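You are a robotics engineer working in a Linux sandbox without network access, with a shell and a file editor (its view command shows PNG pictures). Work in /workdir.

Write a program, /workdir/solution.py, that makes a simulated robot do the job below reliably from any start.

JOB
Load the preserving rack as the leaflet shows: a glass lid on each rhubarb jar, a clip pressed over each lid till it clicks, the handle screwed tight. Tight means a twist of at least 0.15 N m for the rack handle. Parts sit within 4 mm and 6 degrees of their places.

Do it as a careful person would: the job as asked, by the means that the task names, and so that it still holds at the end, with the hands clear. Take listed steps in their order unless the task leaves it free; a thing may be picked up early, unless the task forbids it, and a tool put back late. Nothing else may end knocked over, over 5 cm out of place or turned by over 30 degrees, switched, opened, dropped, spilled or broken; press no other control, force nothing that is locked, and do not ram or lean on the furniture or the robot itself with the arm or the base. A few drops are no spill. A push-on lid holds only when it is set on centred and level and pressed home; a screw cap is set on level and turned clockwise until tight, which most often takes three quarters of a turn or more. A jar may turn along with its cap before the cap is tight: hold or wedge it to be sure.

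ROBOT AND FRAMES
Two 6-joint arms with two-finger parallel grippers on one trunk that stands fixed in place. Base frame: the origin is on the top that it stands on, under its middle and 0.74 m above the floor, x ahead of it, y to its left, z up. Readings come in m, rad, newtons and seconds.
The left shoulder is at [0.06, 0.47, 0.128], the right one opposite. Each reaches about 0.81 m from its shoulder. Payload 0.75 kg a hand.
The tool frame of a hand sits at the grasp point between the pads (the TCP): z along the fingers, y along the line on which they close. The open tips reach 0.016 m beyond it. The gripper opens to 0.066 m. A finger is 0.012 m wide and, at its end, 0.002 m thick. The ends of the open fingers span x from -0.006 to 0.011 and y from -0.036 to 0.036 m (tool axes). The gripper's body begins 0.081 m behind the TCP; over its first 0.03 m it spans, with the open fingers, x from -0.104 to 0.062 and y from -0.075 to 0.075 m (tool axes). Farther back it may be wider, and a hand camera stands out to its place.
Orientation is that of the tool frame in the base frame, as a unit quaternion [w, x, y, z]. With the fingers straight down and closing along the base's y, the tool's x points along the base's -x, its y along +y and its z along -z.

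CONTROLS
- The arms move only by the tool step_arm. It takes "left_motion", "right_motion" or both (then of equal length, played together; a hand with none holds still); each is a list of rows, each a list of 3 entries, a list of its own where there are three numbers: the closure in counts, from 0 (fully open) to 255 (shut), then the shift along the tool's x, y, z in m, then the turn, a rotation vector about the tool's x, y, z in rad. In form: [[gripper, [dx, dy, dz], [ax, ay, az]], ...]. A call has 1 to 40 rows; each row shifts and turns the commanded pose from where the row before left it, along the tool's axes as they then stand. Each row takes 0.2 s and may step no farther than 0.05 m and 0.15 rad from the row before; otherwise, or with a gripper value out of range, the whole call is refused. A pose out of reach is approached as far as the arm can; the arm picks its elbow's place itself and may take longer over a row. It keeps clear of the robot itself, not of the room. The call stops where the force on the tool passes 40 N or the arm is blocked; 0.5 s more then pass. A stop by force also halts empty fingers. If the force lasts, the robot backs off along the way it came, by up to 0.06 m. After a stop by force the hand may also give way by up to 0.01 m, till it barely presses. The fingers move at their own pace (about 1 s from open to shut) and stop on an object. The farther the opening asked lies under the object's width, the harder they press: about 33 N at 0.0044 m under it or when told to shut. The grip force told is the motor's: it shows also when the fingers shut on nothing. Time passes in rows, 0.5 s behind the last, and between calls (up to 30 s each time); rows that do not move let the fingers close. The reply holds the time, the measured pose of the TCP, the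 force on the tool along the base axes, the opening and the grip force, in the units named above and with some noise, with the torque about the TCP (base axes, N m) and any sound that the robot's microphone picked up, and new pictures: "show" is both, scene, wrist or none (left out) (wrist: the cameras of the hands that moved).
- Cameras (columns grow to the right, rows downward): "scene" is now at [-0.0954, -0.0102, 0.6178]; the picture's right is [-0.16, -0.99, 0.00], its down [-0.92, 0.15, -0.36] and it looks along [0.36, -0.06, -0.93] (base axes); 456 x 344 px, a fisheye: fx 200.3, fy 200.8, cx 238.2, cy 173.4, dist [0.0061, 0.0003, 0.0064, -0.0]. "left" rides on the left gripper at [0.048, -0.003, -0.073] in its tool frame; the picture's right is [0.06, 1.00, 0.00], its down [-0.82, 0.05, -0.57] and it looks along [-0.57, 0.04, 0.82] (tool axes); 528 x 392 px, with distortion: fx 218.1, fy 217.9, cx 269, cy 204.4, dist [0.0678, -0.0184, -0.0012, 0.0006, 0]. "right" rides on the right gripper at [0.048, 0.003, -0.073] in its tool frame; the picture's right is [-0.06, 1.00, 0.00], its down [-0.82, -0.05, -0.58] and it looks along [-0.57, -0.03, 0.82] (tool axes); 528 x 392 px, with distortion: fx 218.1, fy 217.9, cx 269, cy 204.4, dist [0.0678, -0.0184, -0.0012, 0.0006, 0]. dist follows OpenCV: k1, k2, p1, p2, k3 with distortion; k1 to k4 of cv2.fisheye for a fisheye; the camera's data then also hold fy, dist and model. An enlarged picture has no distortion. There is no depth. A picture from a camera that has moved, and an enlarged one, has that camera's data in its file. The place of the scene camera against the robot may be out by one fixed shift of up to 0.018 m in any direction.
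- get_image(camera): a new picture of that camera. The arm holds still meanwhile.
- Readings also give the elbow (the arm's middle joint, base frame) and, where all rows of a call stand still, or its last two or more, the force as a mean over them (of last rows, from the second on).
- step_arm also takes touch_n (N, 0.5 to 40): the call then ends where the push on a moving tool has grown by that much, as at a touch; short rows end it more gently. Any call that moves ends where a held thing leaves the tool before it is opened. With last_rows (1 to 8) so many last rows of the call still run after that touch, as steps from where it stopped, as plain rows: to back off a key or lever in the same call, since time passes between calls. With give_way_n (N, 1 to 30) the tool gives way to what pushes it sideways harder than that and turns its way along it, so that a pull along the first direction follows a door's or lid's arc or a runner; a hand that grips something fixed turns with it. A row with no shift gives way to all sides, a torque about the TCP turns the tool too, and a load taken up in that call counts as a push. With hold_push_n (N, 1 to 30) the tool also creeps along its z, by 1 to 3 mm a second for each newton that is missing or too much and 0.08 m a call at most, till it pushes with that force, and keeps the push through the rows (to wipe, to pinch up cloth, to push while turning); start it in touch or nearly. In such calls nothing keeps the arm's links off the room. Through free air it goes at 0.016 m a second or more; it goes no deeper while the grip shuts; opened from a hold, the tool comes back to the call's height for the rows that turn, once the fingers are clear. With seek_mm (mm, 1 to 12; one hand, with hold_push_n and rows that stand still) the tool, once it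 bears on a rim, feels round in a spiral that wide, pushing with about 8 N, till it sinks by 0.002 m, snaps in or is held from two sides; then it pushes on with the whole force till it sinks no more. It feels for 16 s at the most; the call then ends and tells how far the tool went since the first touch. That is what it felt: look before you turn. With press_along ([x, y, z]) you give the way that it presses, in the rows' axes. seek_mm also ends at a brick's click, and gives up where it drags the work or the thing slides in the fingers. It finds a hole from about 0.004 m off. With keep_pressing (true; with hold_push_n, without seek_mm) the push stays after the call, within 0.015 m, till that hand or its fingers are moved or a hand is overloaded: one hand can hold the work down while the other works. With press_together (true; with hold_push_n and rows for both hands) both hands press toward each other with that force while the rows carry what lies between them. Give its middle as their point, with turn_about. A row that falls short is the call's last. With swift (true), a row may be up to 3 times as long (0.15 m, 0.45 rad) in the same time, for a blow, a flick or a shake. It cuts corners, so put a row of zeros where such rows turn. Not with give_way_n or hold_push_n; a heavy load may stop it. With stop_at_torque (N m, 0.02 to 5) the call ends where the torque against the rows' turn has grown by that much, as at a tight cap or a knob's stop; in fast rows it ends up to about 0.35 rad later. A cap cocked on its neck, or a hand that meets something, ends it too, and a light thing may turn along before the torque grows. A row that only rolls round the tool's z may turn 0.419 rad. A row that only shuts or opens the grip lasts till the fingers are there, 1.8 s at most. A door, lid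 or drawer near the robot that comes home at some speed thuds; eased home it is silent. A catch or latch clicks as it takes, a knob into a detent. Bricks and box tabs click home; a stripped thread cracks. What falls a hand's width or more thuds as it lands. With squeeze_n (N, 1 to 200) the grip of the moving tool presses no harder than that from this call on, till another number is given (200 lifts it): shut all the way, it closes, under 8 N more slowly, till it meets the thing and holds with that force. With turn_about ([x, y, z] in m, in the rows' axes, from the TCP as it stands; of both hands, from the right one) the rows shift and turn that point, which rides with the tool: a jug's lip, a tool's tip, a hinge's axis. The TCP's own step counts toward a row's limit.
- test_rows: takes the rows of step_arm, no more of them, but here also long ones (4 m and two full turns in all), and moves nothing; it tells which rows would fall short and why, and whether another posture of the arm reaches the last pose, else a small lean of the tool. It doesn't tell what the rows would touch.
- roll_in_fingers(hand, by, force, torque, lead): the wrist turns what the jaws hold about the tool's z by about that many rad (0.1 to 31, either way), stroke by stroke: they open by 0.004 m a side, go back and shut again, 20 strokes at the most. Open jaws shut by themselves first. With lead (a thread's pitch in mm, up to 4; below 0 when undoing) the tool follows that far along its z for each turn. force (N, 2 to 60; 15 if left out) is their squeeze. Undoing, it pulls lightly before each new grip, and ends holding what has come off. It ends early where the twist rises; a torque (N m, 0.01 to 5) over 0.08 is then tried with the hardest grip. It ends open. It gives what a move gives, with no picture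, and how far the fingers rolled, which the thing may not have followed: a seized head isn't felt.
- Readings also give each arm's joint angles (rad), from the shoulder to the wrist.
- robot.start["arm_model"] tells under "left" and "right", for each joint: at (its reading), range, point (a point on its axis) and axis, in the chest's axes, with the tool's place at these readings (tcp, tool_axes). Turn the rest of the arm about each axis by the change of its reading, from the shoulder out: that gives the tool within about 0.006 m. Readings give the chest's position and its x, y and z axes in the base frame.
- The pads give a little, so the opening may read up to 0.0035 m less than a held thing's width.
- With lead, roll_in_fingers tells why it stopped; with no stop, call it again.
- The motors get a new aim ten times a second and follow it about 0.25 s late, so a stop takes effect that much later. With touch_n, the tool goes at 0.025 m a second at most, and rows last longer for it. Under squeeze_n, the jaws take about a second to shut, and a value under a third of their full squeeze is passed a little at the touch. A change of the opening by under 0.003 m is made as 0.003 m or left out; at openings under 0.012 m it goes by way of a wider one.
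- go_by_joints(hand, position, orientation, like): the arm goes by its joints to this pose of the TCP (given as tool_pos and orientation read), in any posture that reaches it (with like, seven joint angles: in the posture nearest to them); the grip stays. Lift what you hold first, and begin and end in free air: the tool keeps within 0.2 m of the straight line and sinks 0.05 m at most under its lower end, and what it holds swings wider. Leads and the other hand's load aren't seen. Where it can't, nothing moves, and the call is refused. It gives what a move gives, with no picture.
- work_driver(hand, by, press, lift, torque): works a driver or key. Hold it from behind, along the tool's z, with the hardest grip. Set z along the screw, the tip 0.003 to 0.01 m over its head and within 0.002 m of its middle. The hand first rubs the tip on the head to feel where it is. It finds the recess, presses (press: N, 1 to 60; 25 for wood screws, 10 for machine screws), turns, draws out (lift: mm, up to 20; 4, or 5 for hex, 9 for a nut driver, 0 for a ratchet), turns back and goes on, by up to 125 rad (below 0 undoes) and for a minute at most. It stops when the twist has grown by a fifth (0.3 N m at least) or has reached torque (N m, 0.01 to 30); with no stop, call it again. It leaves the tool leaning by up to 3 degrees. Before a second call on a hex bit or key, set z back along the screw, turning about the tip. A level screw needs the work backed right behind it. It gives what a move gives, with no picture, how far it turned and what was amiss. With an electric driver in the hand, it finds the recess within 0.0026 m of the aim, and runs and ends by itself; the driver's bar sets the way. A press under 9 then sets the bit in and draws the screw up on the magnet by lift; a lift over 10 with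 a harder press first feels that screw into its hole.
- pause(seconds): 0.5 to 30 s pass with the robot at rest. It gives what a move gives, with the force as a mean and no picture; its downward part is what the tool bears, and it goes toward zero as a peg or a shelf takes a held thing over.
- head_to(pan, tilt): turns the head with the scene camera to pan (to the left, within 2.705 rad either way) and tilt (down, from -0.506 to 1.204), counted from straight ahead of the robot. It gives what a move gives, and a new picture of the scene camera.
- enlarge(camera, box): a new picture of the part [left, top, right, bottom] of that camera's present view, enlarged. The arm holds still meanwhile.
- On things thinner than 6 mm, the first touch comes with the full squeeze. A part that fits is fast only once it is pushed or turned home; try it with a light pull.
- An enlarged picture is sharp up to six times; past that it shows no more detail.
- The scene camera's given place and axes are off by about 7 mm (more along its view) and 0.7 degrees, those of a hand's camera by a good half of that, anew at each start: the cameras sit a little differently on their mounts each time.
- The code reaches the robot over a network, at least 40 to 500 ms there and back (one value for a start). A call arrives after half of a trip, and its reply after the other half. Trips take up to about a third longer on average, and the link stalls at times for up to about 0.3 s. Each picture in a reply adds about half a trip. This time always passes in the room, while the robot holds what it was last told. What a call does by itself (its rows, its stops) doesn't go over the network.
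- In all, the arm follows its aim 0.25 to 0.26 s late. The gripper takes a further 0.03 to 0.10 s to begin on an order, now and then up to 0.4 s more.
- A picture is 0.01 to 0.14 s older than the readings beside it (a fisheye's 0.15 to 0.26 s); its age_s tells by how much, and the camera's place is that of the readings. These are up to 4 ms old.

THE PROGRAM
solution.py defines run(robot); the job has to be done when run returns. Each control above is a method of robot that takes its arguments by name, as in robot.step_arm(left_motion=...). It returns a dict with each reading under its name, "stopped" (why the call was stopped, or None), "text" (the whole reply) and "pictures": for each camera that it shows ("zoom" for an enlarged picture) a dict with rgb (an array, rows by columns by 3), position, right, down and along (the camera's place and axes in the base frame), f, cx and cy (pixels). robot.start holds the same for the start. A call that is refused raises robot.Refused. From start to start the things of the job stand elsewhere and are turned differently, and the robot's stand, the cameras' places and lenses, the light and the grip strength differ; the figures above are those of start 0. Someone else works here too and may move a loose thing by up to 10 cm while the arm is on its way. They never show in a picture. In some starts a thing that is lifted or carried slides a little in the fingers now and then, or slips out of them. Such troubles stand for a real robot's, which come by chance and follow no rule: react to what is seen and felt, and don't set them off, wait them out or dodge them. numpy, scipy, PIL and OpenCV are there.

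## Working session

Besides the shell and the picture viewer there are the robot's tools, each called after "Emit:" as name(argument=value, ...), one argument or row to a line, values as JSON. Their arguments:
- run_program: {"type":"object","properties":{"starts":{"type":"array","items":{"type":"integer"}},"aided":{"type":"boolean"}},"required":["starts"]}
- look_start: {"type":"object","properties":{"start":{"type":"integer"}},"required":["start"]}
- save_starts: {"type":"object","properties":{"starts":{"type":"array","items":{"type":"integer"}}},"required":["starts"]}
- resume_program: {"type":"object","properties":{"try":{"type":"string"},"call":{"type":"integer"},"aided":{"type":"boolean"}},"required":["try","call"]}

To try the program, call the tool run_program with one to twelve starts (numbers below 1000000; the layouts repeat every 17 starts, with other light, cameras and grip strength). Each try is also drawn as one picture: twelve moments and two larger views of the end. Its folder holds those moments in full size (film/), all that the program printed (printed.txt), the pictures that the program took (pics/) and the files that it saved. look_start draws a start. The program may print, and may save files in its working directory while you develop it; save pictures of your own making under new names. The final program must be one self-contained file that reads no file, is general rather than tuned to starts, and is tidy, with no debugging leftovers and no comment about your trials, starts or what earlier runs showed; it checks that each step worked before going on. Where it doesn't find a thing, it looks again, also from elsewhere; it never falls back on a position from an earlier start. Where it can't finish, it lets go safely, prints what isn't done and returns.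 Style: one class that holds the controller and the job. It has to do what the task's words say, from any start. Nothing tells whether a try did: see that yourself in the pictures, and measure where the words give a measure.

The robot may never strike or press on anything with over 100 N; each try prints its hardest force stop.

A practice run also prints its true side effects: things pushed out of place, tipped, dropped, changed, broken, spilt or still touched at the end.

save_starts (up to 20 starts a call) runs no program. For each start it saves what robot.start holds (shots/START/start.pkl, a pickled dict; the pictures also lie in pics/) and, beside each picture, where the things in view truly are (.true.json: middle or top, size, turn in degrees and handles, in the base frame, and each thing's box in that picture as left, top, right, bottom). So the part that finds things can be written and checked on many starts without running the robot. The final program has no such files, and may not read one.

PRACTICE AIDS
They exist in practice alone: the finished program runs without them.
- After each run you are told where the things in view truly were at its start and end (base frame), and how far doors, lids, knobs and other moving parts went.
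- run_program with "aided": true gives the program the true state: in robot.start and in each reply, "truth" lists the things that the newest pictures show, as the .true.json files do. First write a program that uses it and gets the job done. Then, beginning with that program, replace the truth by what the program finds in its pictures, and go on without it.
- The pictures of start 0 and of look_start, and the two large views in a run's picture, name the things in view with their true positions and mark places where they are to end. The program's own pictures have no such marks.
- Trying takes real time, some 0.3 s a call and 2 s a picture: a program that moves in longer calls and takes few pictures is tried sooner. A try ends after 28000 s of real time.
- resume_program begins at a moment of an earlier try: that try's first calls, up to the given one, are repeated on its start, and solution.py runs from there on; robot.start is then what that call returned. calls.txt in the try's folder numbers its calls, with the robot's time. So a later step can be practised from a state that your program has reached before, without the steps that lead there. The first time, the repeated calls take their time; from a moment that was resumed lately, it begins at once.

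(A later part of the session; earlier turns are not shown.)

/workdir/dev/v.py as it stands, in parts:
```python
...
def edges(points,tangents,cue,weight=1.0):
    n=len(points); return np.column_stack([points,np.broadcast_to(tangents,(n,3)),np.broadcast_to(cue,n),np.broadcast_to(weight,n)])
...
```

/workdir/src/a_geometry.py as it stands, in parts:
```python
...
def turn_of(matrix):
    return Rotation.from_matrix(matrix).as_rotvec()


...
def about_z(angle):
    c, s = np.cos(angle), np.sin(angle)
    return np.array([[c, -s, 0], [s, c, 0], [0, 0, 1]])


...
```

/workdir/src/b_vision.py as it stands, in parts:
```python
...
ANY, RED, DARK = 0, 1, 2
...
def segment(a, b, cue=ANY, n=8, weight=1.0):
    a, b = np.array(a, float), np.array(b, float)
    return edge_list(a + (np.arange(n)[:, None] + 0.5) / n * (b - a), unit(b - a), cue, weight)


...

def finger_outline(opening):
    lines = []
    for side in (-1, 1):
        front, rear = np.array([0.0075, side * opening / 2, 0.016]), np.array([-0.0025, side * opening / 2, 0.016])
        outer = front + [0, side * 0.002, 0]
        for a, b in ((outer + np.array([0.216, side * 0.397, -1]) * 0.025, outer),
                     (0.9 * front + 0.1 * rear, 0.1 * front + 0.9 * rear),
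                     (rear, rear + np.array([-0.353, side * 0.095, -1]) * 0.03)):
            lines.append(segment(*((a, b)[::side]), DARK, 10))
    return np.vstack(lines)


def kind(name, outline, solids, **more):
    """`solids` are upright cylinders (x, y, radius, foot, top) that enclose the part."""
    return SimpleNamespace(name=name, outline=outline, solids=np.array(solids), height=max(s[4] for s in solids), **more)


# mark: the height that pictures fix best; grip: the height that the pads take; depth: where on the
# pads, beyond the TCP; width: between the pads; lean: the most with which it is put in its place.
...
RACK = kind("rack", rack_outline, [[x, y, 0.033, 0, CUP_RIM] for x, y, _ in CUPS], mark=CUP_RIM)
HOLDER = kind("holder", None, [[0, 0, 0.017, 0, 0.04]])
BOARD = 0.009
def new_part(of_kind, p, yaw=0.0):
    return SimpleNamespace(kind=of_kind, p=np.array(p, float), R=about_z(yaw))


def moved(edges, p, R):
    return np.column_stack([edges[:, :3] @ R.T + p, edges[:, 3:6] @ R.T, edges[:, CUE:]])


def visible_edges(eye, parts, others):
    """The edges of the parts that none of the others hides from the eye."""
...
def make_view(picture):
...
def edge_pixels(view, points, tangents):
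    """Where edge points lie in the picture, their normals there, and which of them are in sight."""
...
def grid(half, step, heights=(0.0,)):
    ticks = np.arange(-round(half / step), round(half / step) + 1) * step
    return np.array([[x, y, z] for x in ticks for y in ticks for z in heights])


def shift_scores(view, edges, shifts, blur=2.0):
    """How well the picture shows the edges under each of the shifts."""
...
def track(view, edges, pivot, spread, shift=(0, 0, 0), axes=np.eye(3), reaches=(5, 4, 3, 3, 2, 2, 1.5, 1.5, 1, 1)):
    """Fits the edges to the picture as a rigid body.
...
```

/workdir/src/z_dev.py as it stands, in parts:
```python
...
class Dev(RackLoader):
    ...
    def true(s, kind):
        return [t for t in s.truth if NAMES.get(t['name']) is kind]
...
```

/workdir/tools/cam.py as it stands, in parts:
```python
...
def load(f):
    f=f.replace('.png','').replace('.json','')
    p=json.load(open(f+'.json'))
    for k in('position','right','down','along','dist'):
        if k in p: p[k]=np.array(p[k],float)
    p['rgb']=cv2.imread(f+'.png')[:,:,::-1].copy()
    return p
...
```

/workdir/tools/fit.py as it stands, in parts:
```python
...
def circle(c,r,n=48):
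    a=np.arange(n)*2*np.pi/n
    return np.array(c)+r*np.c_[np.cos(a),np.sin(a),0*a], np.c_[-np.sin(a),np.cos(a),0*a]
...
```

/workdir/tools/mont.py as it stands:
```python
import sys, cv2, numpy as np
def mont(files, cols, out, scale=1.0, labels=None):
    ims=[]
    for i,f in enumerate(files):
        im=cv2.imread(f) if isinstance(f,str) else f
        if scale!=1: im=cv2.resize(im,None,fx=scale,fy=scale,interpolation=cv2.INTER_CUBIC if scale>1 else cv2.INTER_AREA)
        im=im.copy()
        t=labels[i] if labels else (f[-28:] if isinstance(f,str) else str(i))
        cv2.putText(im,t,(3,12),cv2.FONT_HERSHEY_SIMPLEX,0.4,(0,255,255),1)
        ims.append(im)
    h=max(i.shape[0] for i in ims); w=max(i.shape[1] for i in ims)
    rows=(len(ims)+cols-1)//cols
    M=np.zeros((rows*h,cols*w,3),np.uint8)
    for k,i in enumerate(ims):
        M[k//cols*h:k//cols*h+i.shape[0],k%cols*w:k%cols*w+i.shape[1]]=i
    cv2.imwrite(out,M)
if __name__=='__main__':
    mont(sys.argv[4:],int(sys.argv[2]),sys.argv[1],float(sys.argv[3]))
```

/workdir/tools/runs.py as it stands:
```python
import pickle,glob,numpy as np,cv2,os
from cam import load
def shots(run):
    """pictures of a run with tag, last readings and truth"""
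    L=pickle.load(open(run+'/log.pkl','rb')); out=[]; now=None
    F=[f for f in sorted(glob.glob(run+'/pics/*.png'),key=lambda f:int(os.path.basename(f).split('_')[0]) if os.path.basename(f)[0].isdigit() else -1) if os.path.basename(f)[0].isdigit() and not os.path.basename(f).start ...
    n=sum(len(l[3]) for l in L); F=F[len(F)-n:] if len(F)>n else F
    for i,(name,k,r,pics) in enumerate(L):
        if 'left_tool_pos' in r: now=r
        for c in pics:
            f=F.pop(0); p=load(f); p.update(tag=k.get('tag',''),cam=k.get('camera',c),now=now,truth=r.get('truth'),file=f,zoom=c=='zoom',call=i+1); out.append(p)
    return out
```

```bash
cd /workdir && python3 tools/mont.py /tmp/m.png 4 0.9 $(for n in 0 3 4 5 9 10 12 15 16 28 31 32; do echo shots/$n/pics/000_scene.png; done); python3 - <<'E'
import json,glob,pickle
for n in [0,3,4,5,9,10,12,15,16,17,19,20,21,22,24,25,27,28,29,30,31,32]:
    T=json.load(open(f'/workdir/shots/{n}/pics/000_scene.true.json'))['things']; s=pickle.load(open(f'/workdir/shots/{n}/start.pkl','rb'))
    L=[t for t in T if 'leaflet' in t['name']]; R=[t for t in T if t['name']=='preserving rack']
    print(n,n%17,[(t['centre'][:2],t['yaw']) for t in L+R], s['left_tool_pos'], s['right_tool_pos'][:2], s['head pan, tilt'])
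E
grep -n -E "TRUE preserving|STOPPED|TRUE glass" runs/015_start28/notes.txt | head -14 | cut -c1-200
```

```text
0 0 [([0.14, 0.256], 48.0), ([0.358, 0.12], 35.0)] [0.3116, 0.2805, 0.3072] [0.3957, -0.4698] [-0.157, 1.201]
3 3 [([0.257, 0.342], 37.0), ([0.374, 0.111], 60.0)] [0.3237, 0.2648, 0.2494] [0.3963, -0.4694] [-0.047, 1.011]
4 4 [([0.183, 0.263], 43.0), ([0.379, 0.111], 29.0)] [0.3309, 0.3252, 0.3188] [0.3956, -0.4697] [-0.25, 1.162]
5 5 [([0.274, 0.355], 47.0), ([0.338, 0.11], 37.0)] [0.2957, 0.2972, 0.315] [0.3956, -0.4707] [-0.147, 0.913]
9 9 [([0.223, 0.294], 54.0), ([0.329, 0.122], 47.0)] [0.3527, 0.3713, 0.3072] [0.3957, -0.471] [-0.002, 0.846]
10 10 [([0.264, 0.341], 44.0), ([0.363, 0.127], 30.0)] [0.367, 0.3715, 0.2649] [0.3964, -0.4704] [0.194, 1.084]
12 12 [([0.191, 0.243], 42.0), ([0.36, 0.105], 48.0)] [0.3048, 0.2874, 0.3095] [0.3504, -0.0524] [0.012, 0.766]
15 15 [([0.153, 0.251], 47.0), ([0.401, 0.15], 55.0)] [0.3169, 0.3414, 0.2449] [0.3964, -0.4703] [0.325, 0.808]
16 16 [([0.156, 0.267], 45.0), ([0.35, 0.124], 64.0)] [0.3286, 0.395, 0.2415] [0.3961, -0.4702] [-0.162, 0.981]
17 0 [([0.14, 0.256], 48.0), ([0.358, 0.12], 35.0)] [0.4031, 0.3214, 0.2144] [0.396, -0.4699] [-0.229, 0.864]
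19 2 [([0.225, 0.237], 59.0), ([0.349, 0.106], 28.0)] [0.3024, 0.289, 0.2701] [0.3967, -0.4697] [0.195, 1.201]
20 3 [([0.257, 0.342], 37.0), ([0.374, 0.111], 60.0)] [0.3883, 0.4373, 0.3051] [0.3953, -0.4699] [-0.002, 1.201]
21 4 [([0.183, 0.263], 43.0), ([0.379, 0.111], 29.0)] [0.273, 0.2263, 0.3259] [0.396, -0.4698] [-0.103, 1.194]
22 5 [([0.275, 0.355], 47.0), ([0.338, 0.11], 37.0)] [0.2799, 0.217, 0.3157] [0.3958, -0.4704] [-0.195, 1.201]
24 7 [([0.184, 0.303], 35.0), ([0.321, 0.105], 45.0)] [0.352, 0.2807, 0.2739] [0.3963, -0.47] [0.466, 1.201]
25 8 [([0.214, 0.274], 62.0), ([0.354, 0.12], 24.0)] [0.3794, 0.303, 0.2656] [0.3971, -0.4708] [0.192, 0.922]
27 10 [([0.264, 0.341], 44.0), ([0.363, 0.127], 30.0)] [0.3039, 0.2886, 0.3354] [0.3956, -0.4705] [0.283, 1.189]
28 11 [([0.196, 0.294], 40.0), ([0.354, 0.132], 37.0)] [0.3711, 0.4166, 0.2523] [0.3962, -0.4696] [0.024, 1.178]
29 12 [([0.191, 0.243], 42.0), ([0.36, 0.105], 48.0)] [0.3252, 0.3319, 0.2503] [0.3532, -0.0254] [-0.058, 0.745]
30 13 [([0.135, 0.248], 40.0), ([0.345, 0.104], 36.0)] [0.2713, 0.2287, 0.3286] [0.3955, -0.4699] [-0.316, 0.883]
31 14 [([0.28, 0.356], 42.0), ([0.368, 0.128], 59.0)] [0.404, 0.3948, 0.2662] [0.3964, -0.4697] [-0.072, 1.122]
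32 15 [([0.149, 0.252], 48.0), ([0.401, 0.15], 55.0)] [0.27, 0.2295, 0.3262] [0.3958, -0.4704] [0.433, 0.873]
14:16 TRUE preserving rack [0.354, 0.132, 0.014] [0.0, 0.027] yaw 37.0 tilt 0 mine [355.9 134.6  -3.1]
38:36 TRUE preserving rack [0.301, 0.206, 0.014] [0.0, 0.027] yaw 39.0 tilt 0 mine [358.4 138.1  -2. ]
67:58 TRUE preserving rack [0.301, 0.206, 0.014] [0.0, 0.027] yaw 39.0 tilt 0 mine [360.5 134.7  -1.5]
114:98 TRUE preserving rack [0.301, 0.206, 0.014] [0.0, 0.027] yaw 39.0 tilt 0 mine [360.4 134.5  -1.4]
158:135 TRUE preserving rack [0.301, 0.206, 0.014] [0.0, 0.027] yaw 39.0 tilt 0 mine [365.5 131.6  -5.9]
180:153 STOPPED stopped in row 10 (left hand): the held thing left the tool; the commanded pose is now the measured one
191:159 TRUE glass lid [0.488, 0.166, 0.01] [-0.001, 0.022] yaw 30.0 tilt 4 mine [351.3  63.7  68.2]
199:163 TRUE glass lid [0.488, 0.166, 0.01] [-0.001, 0.022] yaw 30.0 tilt 4 mine [351.3  64.3  58.3]
```

View /tmp/m.png

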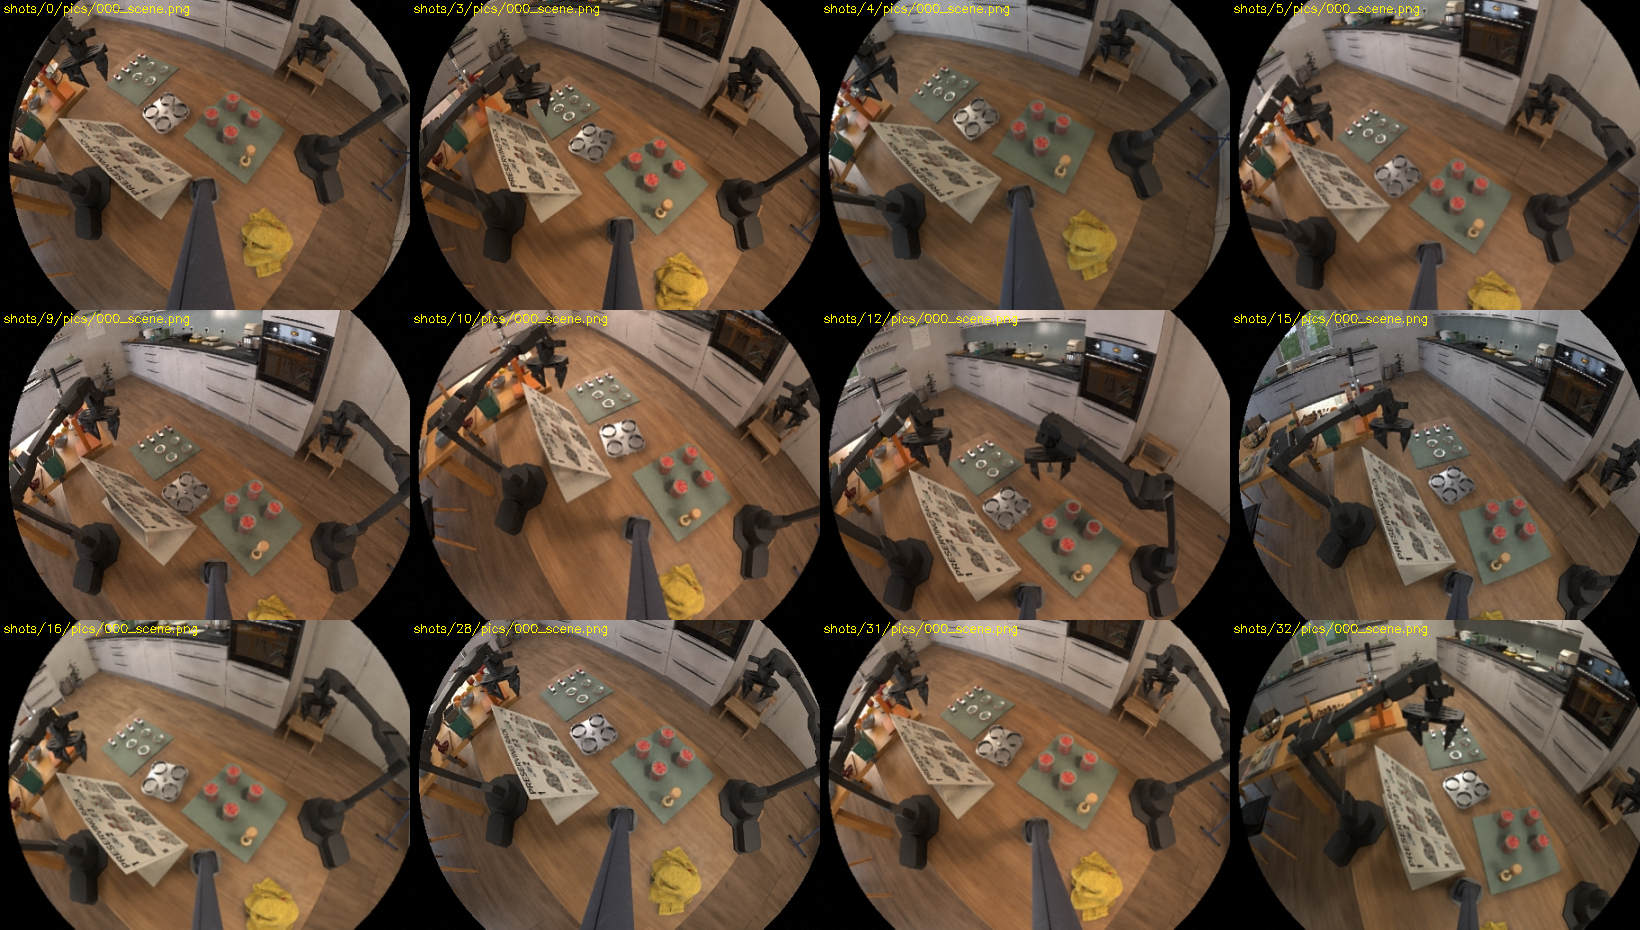

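```bash
cd /workdir && python3 - <<'E'
import pickle,sys
sys.path.insert(0,'tools')
L=pickle.load(open('runs/015_start28/log.pkl','rb'))
for i,(c,k,r,p) in enumerate(L[:37]):
    R=[t['centre'][:2] for t in r.get('truth',[]) if t['name']=='preserving rack']
    if i>12: print(i+1,c,r.get('time_s'),r.get('left_tool_pos'),R if p else '')
for i in (150,151,152): print(i+1,L[i][0],L[i][2].get('time_s'),L[i][2].get('left_tool_pos'),L[i][2].get('left_opening'),L[i][2].get('left_finger_force'))
from runs import shots
for n in (0,3,28): print([(p['tag'],p['cam'],p['zoom'],p['rgb'].shape[:2],p['file'][-14:]) for p in shots(f'runs/011_start{n}')][:6])
print([(p['tag'],p['cam'],p['zoom'],p['rgb'].shape[:2],p['file'][-14:]) for p in shots(f'runs/004_start28')][:12])
E
```

```text
14 get_image None None [[0.354, 0.132]]
15 get_image None None [[0.354, 0.132]]
16 get_image None None [[0.354, 0.132]]
17 step_arm 33.0 [0.2542, -0.0596, 0.1462] 
18 get_image None None [[0.301, 0.206]]
19 step_arm 34.9 [0.2568, -0.065, 0.1033] 
20 get_image None None [[0.301, 0.206]]
21 step_arm 36.3 [0.2589, -0.0629, 0.0887] 
22 step_arm 37.3 [0.2576, -0.0657, 0.0864] 
23 step_arm 38.2 [0.2586, -0.0644, 0.091] 
24 step_arm 39.3 [0.2581, -0.0657, 0.0941] 
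25 step_arm 40.9 [0.2597, -0.0668, 0.0658] 
26 step_arm 41.9 [0.2579, -0.0662, 0.0633] 
27 step_arm 42.9 [0.258, -0.067, 0.0665] 
28 step_arm 44.4 [0.2586, -0.0676, 0.0679] 
29 step_arm 45.7 [0.2589, -0.066, 0.0792] 
30 get_image None None [[0.301, 0.206]]
31 step_arm 51.3 [0.3669, 0.1976, 0.1037] 
32 get_image None None [[0.301, 0.206]]
33 step_arm 52.7 [0.3704, 0.2005, 0.1037] 
34 step_arm 53.6 [0.3689, 0.2014, 0.1033] 
35 get_image None None [[0.301, 0.206]]
36 step_arm 55.2 [0.3699, 0.2011, 0.0909] 
37 step_arm 57.2 [0.3686, 0.2009, 0.0685] 
151 step_arm 220.7 [0.5521, 0.2051, 0.0453] 0.0548 32.2
152 get_image None None None None
153 step_arm 223.9 [0.4671, 0.1444, 0.1038] 0.0 22.7
[('leaflet', 'left', False, (392, 528), 's/003_left.png'), ('parked', 'left', False, (392, 528), 's/019_left.png'), ('rack', 'left', False, (392, 528), 's/023_left.png'), ('cup', 'left', False, (392, 528), 's/029_left.png'), ('shut', 'left', False, (392, 528), 's/031_left.png'), ('half', 'left', False, (392, 528), 's/033_left.png')]
[('leaflet', 'left', False, (392, 528), 's/004_left.png'), ('parked', 'left', False, (392, 528), 's/014_left.png'), ('rack', 'left', False, (392, 528), 's/022_left.png'), ('cup', 'left', False, (392, 528), 's/027_left.png'), ('shut', 'left', False, (392, 528), 's/030_left.png'), ('half', 'left', False, (392, 528), 's/032_left.png')]
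[('leaflet', 'left', False, (392, 528), 's/003_left.png'), ('parked', 'left', False, (392, 528), 's/013_left.png'), ('rack', 'left', False, (392, 528), 's/020_left.png'), ('cup', 'left', False, (392, 528), 's/026_left.png'), ('shut', 'left', False, (392, 528), 's/028_left.png'), ('half', 'left', False, (392, 528), 's/031_left.png')]Traceback (most recent call last):
  File "<stdin>", line 10, in <module>
  File "/workdir/tools/runs.py", line 5, in shots
    L=pickle.load(open(run+'/log.pkl','rb')); out=[]; now=None
                  ~~~~^^^^^^^^^^^^^^^^^^^^^
FileNotFoundError: [Errno 2] No such file or directory: 'runs/004_start28/log.pkl'
```

```bash
cd /workdir && python3 - <<'E'
s=open('src/b_vision.py').read()
s=s.replace('''def finger_outline(opening):''','''LEAFLET_HALF, RIDGE = np.array([0.21, 0.0965]), np.array([0, 0.043, 0.265])


def leaflet_outline(eye):
    """The card's two leaves; their outline has the darker table outside."""
    x, y = LEAFLET_HALF
    top = [RIDGE + [side * x, 0, 0] for side in (-1, 1)]
    leaves = [np.array([[-x, -y, 0], top[0], top[1], [x, -y, 0]]), np.array([[x, y, 0], top[1], top[0], [-x, y, 0]])]
    facing = [np.cross(leaf[3] - leaf[0], leaf[1] - leaf[0]) @ (eye - leaf[0]) > 0 for leaf in leaves]
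    lines = []
    for leaf, faces, other, covers in zip(leaves, facing, leaves[::-1], facing[::-1]):
        for k, n in enumerate((14, 24, 14, 24)):
            ends = leaf[k], leaf[(k + 1) % 4]
            if k != 1 or faces:
                line = segment(*ends[::1 if faces else -1], ANY if k == 1 and covers else DARK, n)
                sides = [np.cross(other[i] - eye, other[(i + 1) % 4] - eye) @ (line[:, :3] - eye).T for i in range(4)]
                lines.append(line[faces | np.any(np.array(sides) < 0, 0)])
    return np.vstack(lines)


def finger_outline(opening):''')
s=s.replace('''HOLDER = kind(''','''LEAFLET = kind("leaflet", leaflet_outline, [[x, y, 0.04, 0, top] for x in np.linspace(-0.19, 0.19, 9)
                                            for y, top in ((-0.065, 0.1), (-0.02, 0.19), (0.043, 0.265), (0.065, 0.2))], mark=0.265)
HOLDER = kind(''')
open('src/b_vision.py','w').write(s)
E
cat src/a_geometry.py src/b_vision.py > /tmp/V.py; cat > /tmp/lf.py <<'E'
import sys,pickle,json,time; sys.path[:0]=['/tmp','/workdir/tools']
from V import *
from mont import mont
np.set_printoptions(precision=1,suppress=True)
def draw(view, edges, scale=2):
    im = cv2.resize(view.rgb[:, :, ::-1], None, fx=scale, fy=scale, interpolation=cv2.INTER_CUBIC)
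    u, _, ok = edge_pixels(view, edges[:, :3], edges[:, 3:6])
    for q, c in zip(u[ok], edges[ok, 6]): cv2.circle(im, tuple(int(z) for z in (q + .5) * scale), 1, [(0, 255, 255), (255, 0, 0), (0, 255, 0)][int(c)], -1)
    return im
if __name__=='__main__':
  ims=[]
  for n in [0,3,4,5,9,10,12,15,16,17,19,20,21,22,24,25,27,28,29,30,31,32]:
    T=json.load(open(f'/workdir/shots/{n}/pics/000_scene.true.json'))['things']; s=pickle.load(open(f'/workdir/shots/{n}/start.pkl','rb'))
    L=[t for t in T if 'leaflet' in t['name']][0]; v=make_view(s['pictures']['scene'])
    P=new_part(LEAFLET,[*L['centre'][:2],0],np.radians(L['yaw'])); E=visible_edges(v.eye,[P],[])
    g=grid(.03,.004,(-.015,0,.015)); sc=shift_scores(v,E,g,1.5); sh,sp,q=track(v,E,P.p,[.02]*3+[.01,.01,.03],g[sc.argmax()],reaches=(3,2,2,1,1))
    print(n,'%.2f'%sc.max(),sh*1e3,np.degrees(turn_of(sp)),'%.2f'%q)
    if n in(0,9,25,19): ims.append(draw(v,moved(moved(E,-P.p,np.eye(3)),P.p+sh,sp),3)[250:850,50:750])
  mont(ims,2,'/tmp/m.png')
E
python3 /tmp/lf.py
```

```text
0 0.46 [ 5.3 -2.1  7. ] [ 0.2 -0.1  0.9] 0.25
3 0.37 [ 7.  -2.2  1.7] [ 0.1 -0.2 -0.4] 0.27
4 0.44 [ 3.2 20.8 -6. ] [-0.3 -0.1  0.7] 0.36
5 0.38 [-8.6  0.4 26.4] [ 0.1 -0.5 -0.1] 0.34
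9 0.39 [  8.5 -14.2  14.3] [-0.2 -0.4  0.5] 0.27
10 0.40 [ -6.6 -20.7  12.3] [ 0.2 -0.2 -0.2] 0.23
12 0.48 [-35.8  22.  -12.5] [0.5 0.5 0.3] 0.35
15 0.52 [8.6 4.6 8.7] [ 0.2  0.1 -0.5] 0.30
16 0.42 [-9.7 -2.9  7.4] [ 0.1 -0.1 -0.6] 0.28
17 0.41 [-31.9  -6.  -16.4] [0.5 0.6 0.2] 0.37
19 0.32 [-11.7  26.1  -7. ] [ 0.   0.2 -0.1] 0.26
20 0.33 [-4.8 -9.3  0.6] [ 0.1 -0.1 -0.8] 0.25
21 0.43 [-22.6  -4.8 -21.4] [-0.5 -0.5  0.2] 0.30
22 0.45 [-14.3 -10.    0.7] [ 0.3  0.1 -0.5] 0.26
24 0.40 [-13.    0.2 -15.7] [ 0.2 -0.1  0.1] 0.27
25 0.45 [ -0.1  30.7 -34.5] [-0.7 -1.1 -0.2] 0.36
27 0.37 [-19.4  43.6   2. ] [-0.3 -0.1  0.3] 0.33
28 0.43 [-6.7  6.7 -4.7] [0.1 0.  0.1] 0.30
29 0.45 [-23.5 -17.9 -24.4] [-0.8 -0.8  0.1] 0.37
30 0.51 [ 14.8  -9.  -10.7] [ 0.3 -0.   0.1] 0.34
31 0.33 [-15.7   0.9 -22.5] [-0.1 -0.1  0.4] 0.27
32 0.54 [-20.7  -9.7  12. ] [0.1 0.2 0.3] 0.28
```

View /tmp/m.png

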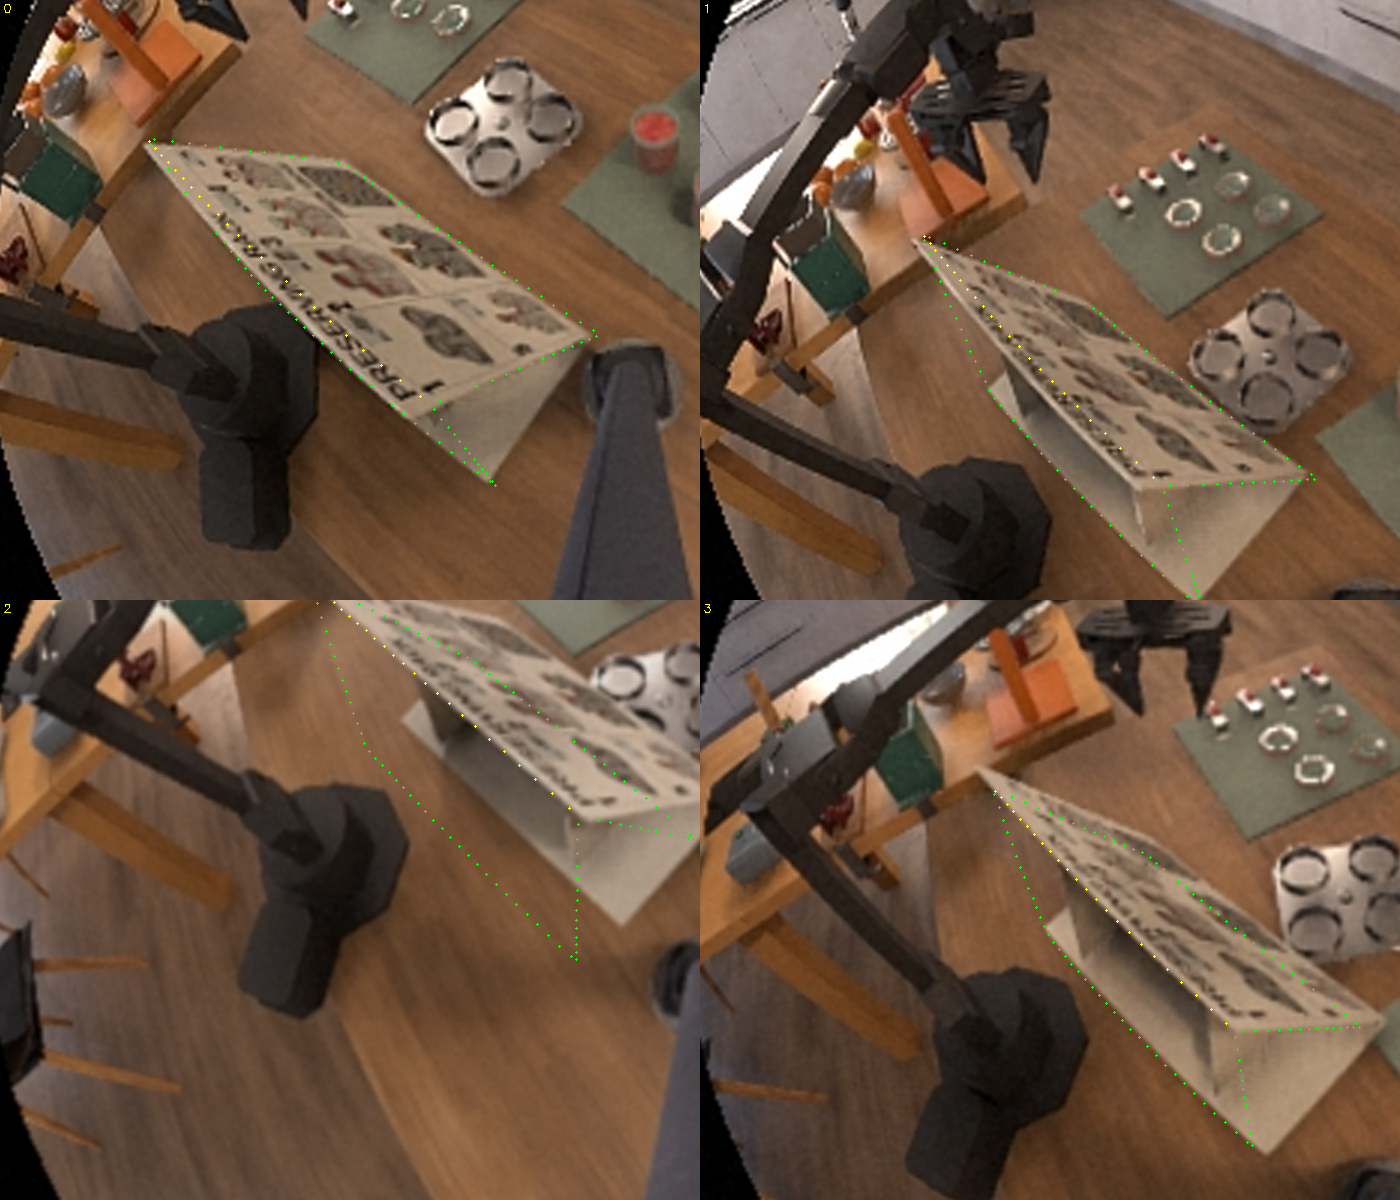

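```bash
cd /workdir && cat > /tmp/lf2.py <<'E'
from lf import *
from scipy.optimize import minimize
def outline(eye,m):
    x,y0,y1,z1,xb,yb=m
    face=np.array([[-x,y0,0],[-x,y1,z1],[x,y1,z1],[x,y0,0]]); base=np.array([[-xb,y0,0],[-xb,yb,0],[xb,yb,0],[xb,y0,0]])
    L=[segment(face[k],face[(k+1)%4],DARK,n) for k,n in enumerate((14,24,14,24))]
    B=np.vstack([segment(base[k],base[k+1],DARK,n) for k,n in enumerate((10,20,10))])
    sides=np.array([np.cross(face[i]-eye,face[(i+1)%4]-eye)@(B[:,:3]-eye).T for i in range(4)])
    return np.vstack(L+[B[np.any(sides<0,0)]])
D=[]
for n in [0,3,4,5,9,10,12,15,16,17,19,20,21,22,24,25,27,28,29,30,31,32]:
    T=json.load(open(f'/workdir/shots/{n}/pics/000_scene.true.json'))['things']; s=pickle.load(open(f'/workdir/shots/{n}/start.pkl','rb'))
    L=[t for t in T if 'leaflet' in t['name']][0]; D.append((n,make_view(s['pictures']['scene']),np.r_[L['centre'][:2],0],about_z(np.radians(L['yaw']))))
print(L)
m=np.array([.21,-.085,.056,.265,.21,.0965]); g=grid(.03,.005,(-.015,0,.015))
for it in range(4):
    F=[]
    for n,v,p,R in D:
        E=moved(outline(R.T@(v.eye-p),m),p,R); sc=shift_scores(v,E,g,1.5); sh,sp,q=track(v,E,p,[.015]*3+[.01,.01,.02],g[sc.argmax()],reaches=(3,2,2,1,1)); F.append((v,p+sh,sp@R,sh,q))
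    f=lambda m:-np.mean([shift_scores(v,moved(outline(R.T@(v.eye-p),m),p,R),np.zeros((1,3)),1.2)[0] for v,p,R,_,_ in F])
    r=minimize(f,m,method='Nelder-Mead',options=dict(initial_simplex=np.vstack([m,m+np.eye(6)*.005]),maxfev=150)); m=r.x
    print(m*1e3,r.fun,np.mean([x[3] for x in F],0)*1e3,np.std([x[3] for x in F],0)*1e3,np.round([x[4]*100 for x in F]))
mont([draw(v,moved(outline(R.T@(v.eye-p),m),p,R),2)[200:600,0:500] for v,p,R,_,_ in [F[i] for i in (0,4,10,15,6,21)]],3,'/tmp/m.png')
E
cd /tmp && python3 lf2.py
```

```text
{'name': 'preserving rack leaflet', 'centre': [0.149, 0.252, 0.133], 'size': [0.42, 0.193, 0.265], 'yaw': 48.0, 'tilt': 0, 'foot_top_z': [0.0, 0.265], 'box': [160, 138, 263, 301]}
[211.3 -87.9  57.3 257.1 208.6  95.6] -0.48446010888323804 [ 8.6 -3.9  1.3] [12.1 10.9  8.5] [38. 29. 28. 27. 33. 31. 31. 31. 28. 29. 21. 28. 27. 35. 36. 37. 29. 31.
 33. 43. 26. 34.]
[210.2 -90.6  57.7 254.8 209.1  97.9] -0.5716909910087536 [ 5.  -4.1 12. ] [11.7 10.1 12.7] [45. 32. 32. 35. 32. 28. 30. 44. 32. 36. 20. 29. 39. 41. 43. 33. 31. 43.
 43. 46. 31. 36.]
[210.2 -92.6  57.8 254.5 209.1  99.5] -0.6197087301420239 [ 3.5 -4.5 15.5] [12.5  9.7 12.3] [50. 30. 30. 41. 43. 44. 46. 48. 30. 41. 19. 27. 44. 45. 48. 35. 30. 49.
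 46. 52. 39. 44.]
[210.4 -93.3  57.7 255.5 209.2  99.2] -0.6269750935787478 [ 3.3 -3.6 14.4] [12.   9.7 11.3] [50. 49. 29. 41. 42. 43. 46. 46. 29. 41. 18. 26. 43. 45. 47. 34. 28. 49.
 46. 51. 39. 45.]
```

View /tmp/m.png

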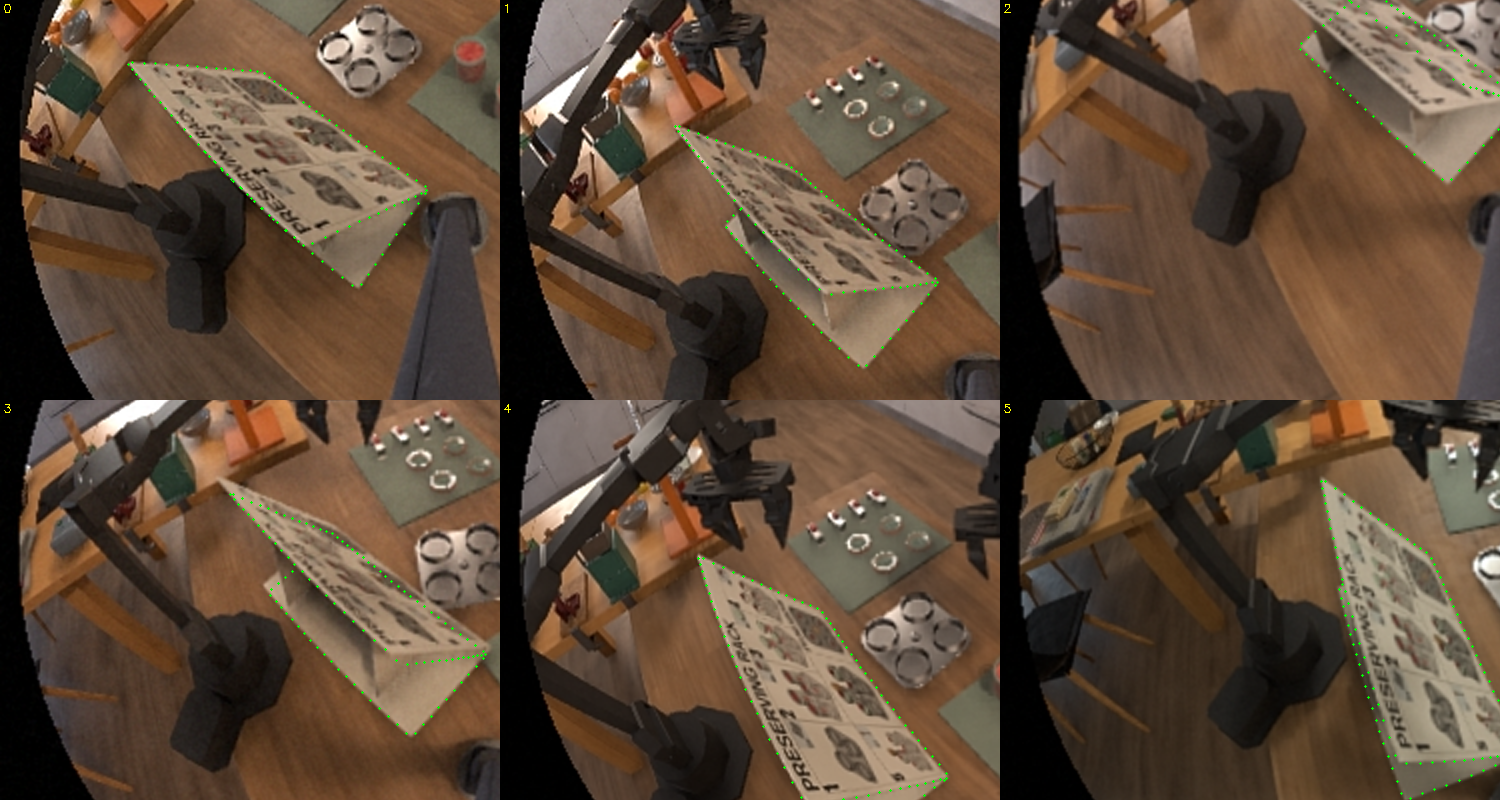

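```bash
cd /workdir && cat > /tmp/lf3.py <<'E'
src=open('/tmp/lf2.py').read().split("print(L)")[0]; exec(src)
m=np.array([.21,-.0965,.05,.265,.21,.0965]); g=grid(.04,.005,np.arange(-.03,.031,.01))
for n,v,p,R in D:
    T=json.load(open(f'/workdir/shots/{n}/pics/000_scene.true.json'))['things']; L=[t for t in T if 'leaflet' in t['name']][0]
    o=[]
    for y1 in (.03,.04,.05,.06,.07):
        m[2]=y1; E=moved(outline(R.T@(v.eye-p),m),p,R); sc=shift_scores(v,E,g,1.5); o.append(max([track(v,E,p,[.015]*3+[.01,.01,.02],g[i],reaches=(3,2,2,1,1)) for i in np.argsort(-sc)[:4]],key=lambda r:r[2]))
    print(n,L['size'],L['tilt'],[round(x[2]*100) for x in o],max(o,key=lambda r:r[2])[0]*1e3)
E
cd /tmp && python3 lf3.py
```

```text
0 [0.42, 0.193, 0.265] 0 [31, 37, 52, 50, 41] [9.3 3.9 8.6]
3 [0.42, 0.193, 0.265] 0 [27, 31, 47, 49, 40] [ 9.3  0.6 13.9]
4 [0.42, 0.193, 0.265] 0 [23, 26, 41, 44, 35] [ 9.3 -0.6 18. ]
5 [0.42, 0.193, 0.265] 0 [25, 28, 37, 39, 30] [ 8.8 12.3  9.4]
9 [0.42, 0.193, 0.265] 0 [25, 24, 38, 46, 39] [15.7 -5.  17.5]
10 [0.42, 0.193, 0.265] 0 [27, 31, 43, 45, 38] [  2.4 -13.8  13.7]
12 [0.42, 0.193, 0.265] 0 [29, 33, 41, 43, 32] [-5.7 14.3 18.2]
15 [0.42, 0.193, 0.265] 0 [28, 34, 46, 47, 38] [12.   7.8 14. ]
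16 [0.42, 0.193, 0.265] 0 [26, 26, 43, 48, 37] [-7.7  0.3 19. ]
17 [0.42, 0.193, 0.265] 0 [28, 33, 39, 45, 39] [-3.6 -9.7 -4.8]
19 [0.42, 0.193, 0.265] 10 [20, 13, 16, 19, 17] [-25.5  24.5   1.3]
20 [0.42, 0.193, 0.265] 0 [27, 29, 38, 40, 31] [-3.6 -6.7 15.9]
21 [0.42, 0.193, 0.265] 0 [23, 28, 38, 45, 36] [16.1  7.2  7.9]
22 [0.42, 0.193, 0.265] 0 [26, 30, 43, 44, 34] [-5.4 -1.2  4.4]
24 [0.42, 0.193, 0.265] 0 [29, 31, 46, 45, 37] [-14.6   3.2   6.5]
25 [0.42, 0.193, 0.265] 1 [25, 26, 32, 42, 40] [-14.3   0.1  32.5]
27 [0.42, 0.193, 0.265] 0 [24, 28, 40, 37, 33] [-23.1  17.6  34.2]
28 [0.42, 0.193, 0.265] 0 [28, 32, 47, 48, 37] [-4.   9.9  7.2]
29 [0.42, 0.193, 0.265] 0 [34, 35, 51, 44, 33] [ 5.5 -7.2 20.4]
30 [0.42, 0.193, 0.265] 0 [28, 38, 51, 50, 38] [11.  -7.9 10.7]
31 [0.42, 0.193, 0.265] 0 [21, 24, 36, 44, 36] [ -4.1 -19.5   8.4]
32 [0.42, 0.193, 0.265] 0 [33, 32, 45, 43, 34] [-20.7  -6.5  20.6]
```

```bash
cd /workdir && python3 - <<'E'
import pickle
for run in ('015_start3','015_start10'):
    L=pickle.load(open(f'runs/{run}/log.pkl','rb')); last={}
    for i,(c,k,r,p) in enumerate(L):
        for t in r.get('truth',[]) if p else []:
            if 'board' in t['name'] or t['name']=='preserving rack':
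                v=(t['centre'][:2],t['yaw'])
                if last.get(t['name'])!=v: print(run,i+1,t['name'],v,t['size']); last[t['name']]=v
E
grep -n -E "grip|down|seated|push|press|snap" runs/015_start3/notes.txt | cut -d: -f2- | cut -c1-90 | tr '\n' '|'
```

```text
015_start3 2 preserving rack ([0.374, 0.111], 60.0) [0.166, 0.166, 0.027]
015_start3 2 lid board ([0.606, 0.285], 39.0) [0.3, 0.29, 0.009]
015_start3 14 jar board ([0.186, -0.143], 36.0) [0.3, 0.29, 0.049]
015_start3 369 preserving rack ([0.375, 0.111], 60.0) [0.166, 0.166, 0.027]
015_start3 459 lid board ([0.62, 0.289], 39.0) [0.3, 0.29, 0.009]
015_start3 472 lid board ([0.621, 0.29], 39.0) [0.3, 0.29, 0.009]
015_start3 493 preserving rack ([0.375, 0.11], 60.0) [0.166, 0.166, 0.027]
015_start10 2 preserving rack ([0.363, 0.127], 30.0) [0.166, 0.166, 0.027]
015_start10 2 lid board ([0.617, 0.293], 44.0) [0.3, 0.29, 0.009]
015_start10 14 jar board ([0.192, -0.15], 42.0) [0.3, 0.29, 0.049]
7 leaflet grip 0.0025|26 grip jar 0.0552 [-0.1  0.1  0.3] 1.0|42 seated [ 1.1 -1.2  2.6]|52 grip jar 0.0552 [ 0.3 -0.6  0.8] 8.0|68 seated [-0.5 -0.6  2.4]|82 grip jar 0.055 [ 0.5  0.5 -0.4] 1.0|88 down 0.00723105636126465|106 grip jar 0.0552 [ 0.8 -0.4 -0.5] 2.0|125 seated [-0.7 -1.1  2.3]|138 grip jar 0.055 [ 0.3 -0.5 -0.1] 0.0|144 down 0.007231054113534724|160 grip jar 0.055 [0.7 0.3 0.9] 3.0|173 seated [ 0.6 -1.9  1.6]|187 grip lid 0.0545 [-0.6  0.4  0.9] 1.0|197 seated [-0.3  0.  -1.3]|214 grip lid 0.0552 [ 0.3  0.3 -0.3] 0.0|227 seated [-0.1  0.5 -0.4]|242 grip lid 0.0547 [-0.4 -0.5 -0.1] 13.0|253 seated [ 0.6 -0.1 -2.4]|267 grip lid 0.0547 [ 0.6 -0.1 -0.9] 19.0|276 seated [ 0.5 -0.1 -0.6]|290 grip clip 0.0189 [-0.5 -0.5  0.1] 5.0|300 seated [ 0.3 -0.3  1.3]|301 MARK press0|302 push 8 [ 1.4 -1.6  0.1] [4.2, -5.5,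 11.4]|303 TEXT heard: snap|303 push 16 [ 1.6 -1.9 -0.9] [3.6, -3.9, 20.5]|304 push 28 [ 2.5 -2.7 -1.1] [0.9, -1.3, 34.0]|325 grip clip 0.0189 [1.5 0.3 1.5] 23.0|331 down 0.0006344817740909364|348 grip clip 0.0189 [-1.1  0.8 -1.3] 1.0|360 seated [ 0.9 -1.8  2.3]|361 MARK press1|362 press [ 1.4 -2.3  1.4] 0.0189|363 press [ 2.  -2.9  1.3] 0.0189|364 press [ 2.5 -3.7  1.2] 0.0189|365 press [ 3.2 -4.3  0.9] 0.0189|366 TEXT heard: snap|366 press [ 3.6 -4.  -0.2] 0.0189|367 press [ 4.  -4.3 -0.1] 0.0189|368 press [ 5.  -5.   0.2] 0.0191|388 grip clip 0.0189 [2.4 1.  3. ] 47.0|394 down 0.010079555805737245|407 grip clip 0.0189 [ 0.9 -0.4  0. ] 0.0|426 seated [ 3.1 -1.8  4. ]|427 MARK press2|428 push 8 [ 2.8 -2.   3.9] [5.4, -5.2, 12.1]|429 push 16 [ 3.4 -2.8  3.6] [6.5, -5.7, 21.2]|430 TEXT heard: snap|430 push 28 [ 5.  -4.5 -1.7] [4.6, -2.1, 33.7]|449 grip clip 0.0189 [0.9 0.3 2.7] 59.0|455 down 0.012613142317655875|470 grip clip 0.0193 [ 0.3 -0.5  2.4] 2.0|484 seated [0.9 0.3 3.3]|485 MARK press3|486 press [ 1.8 -0.   2.6] 0.0189|487 press [ 2.5 -0.7  2.3] 0.0189|488 press [ 2.7 -1.4  2. ] 0.0189|489 TEXT heard: snap|489 press [ 3.8 -2.7  1.2] 0.0189|490 press [ 4.6 -3.   1. ] 0.0191|491 press [ 5.5 -3.2  1.1] 0.0191|492 press [ 7.4 -2.8  1.8] 0.0191|
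```

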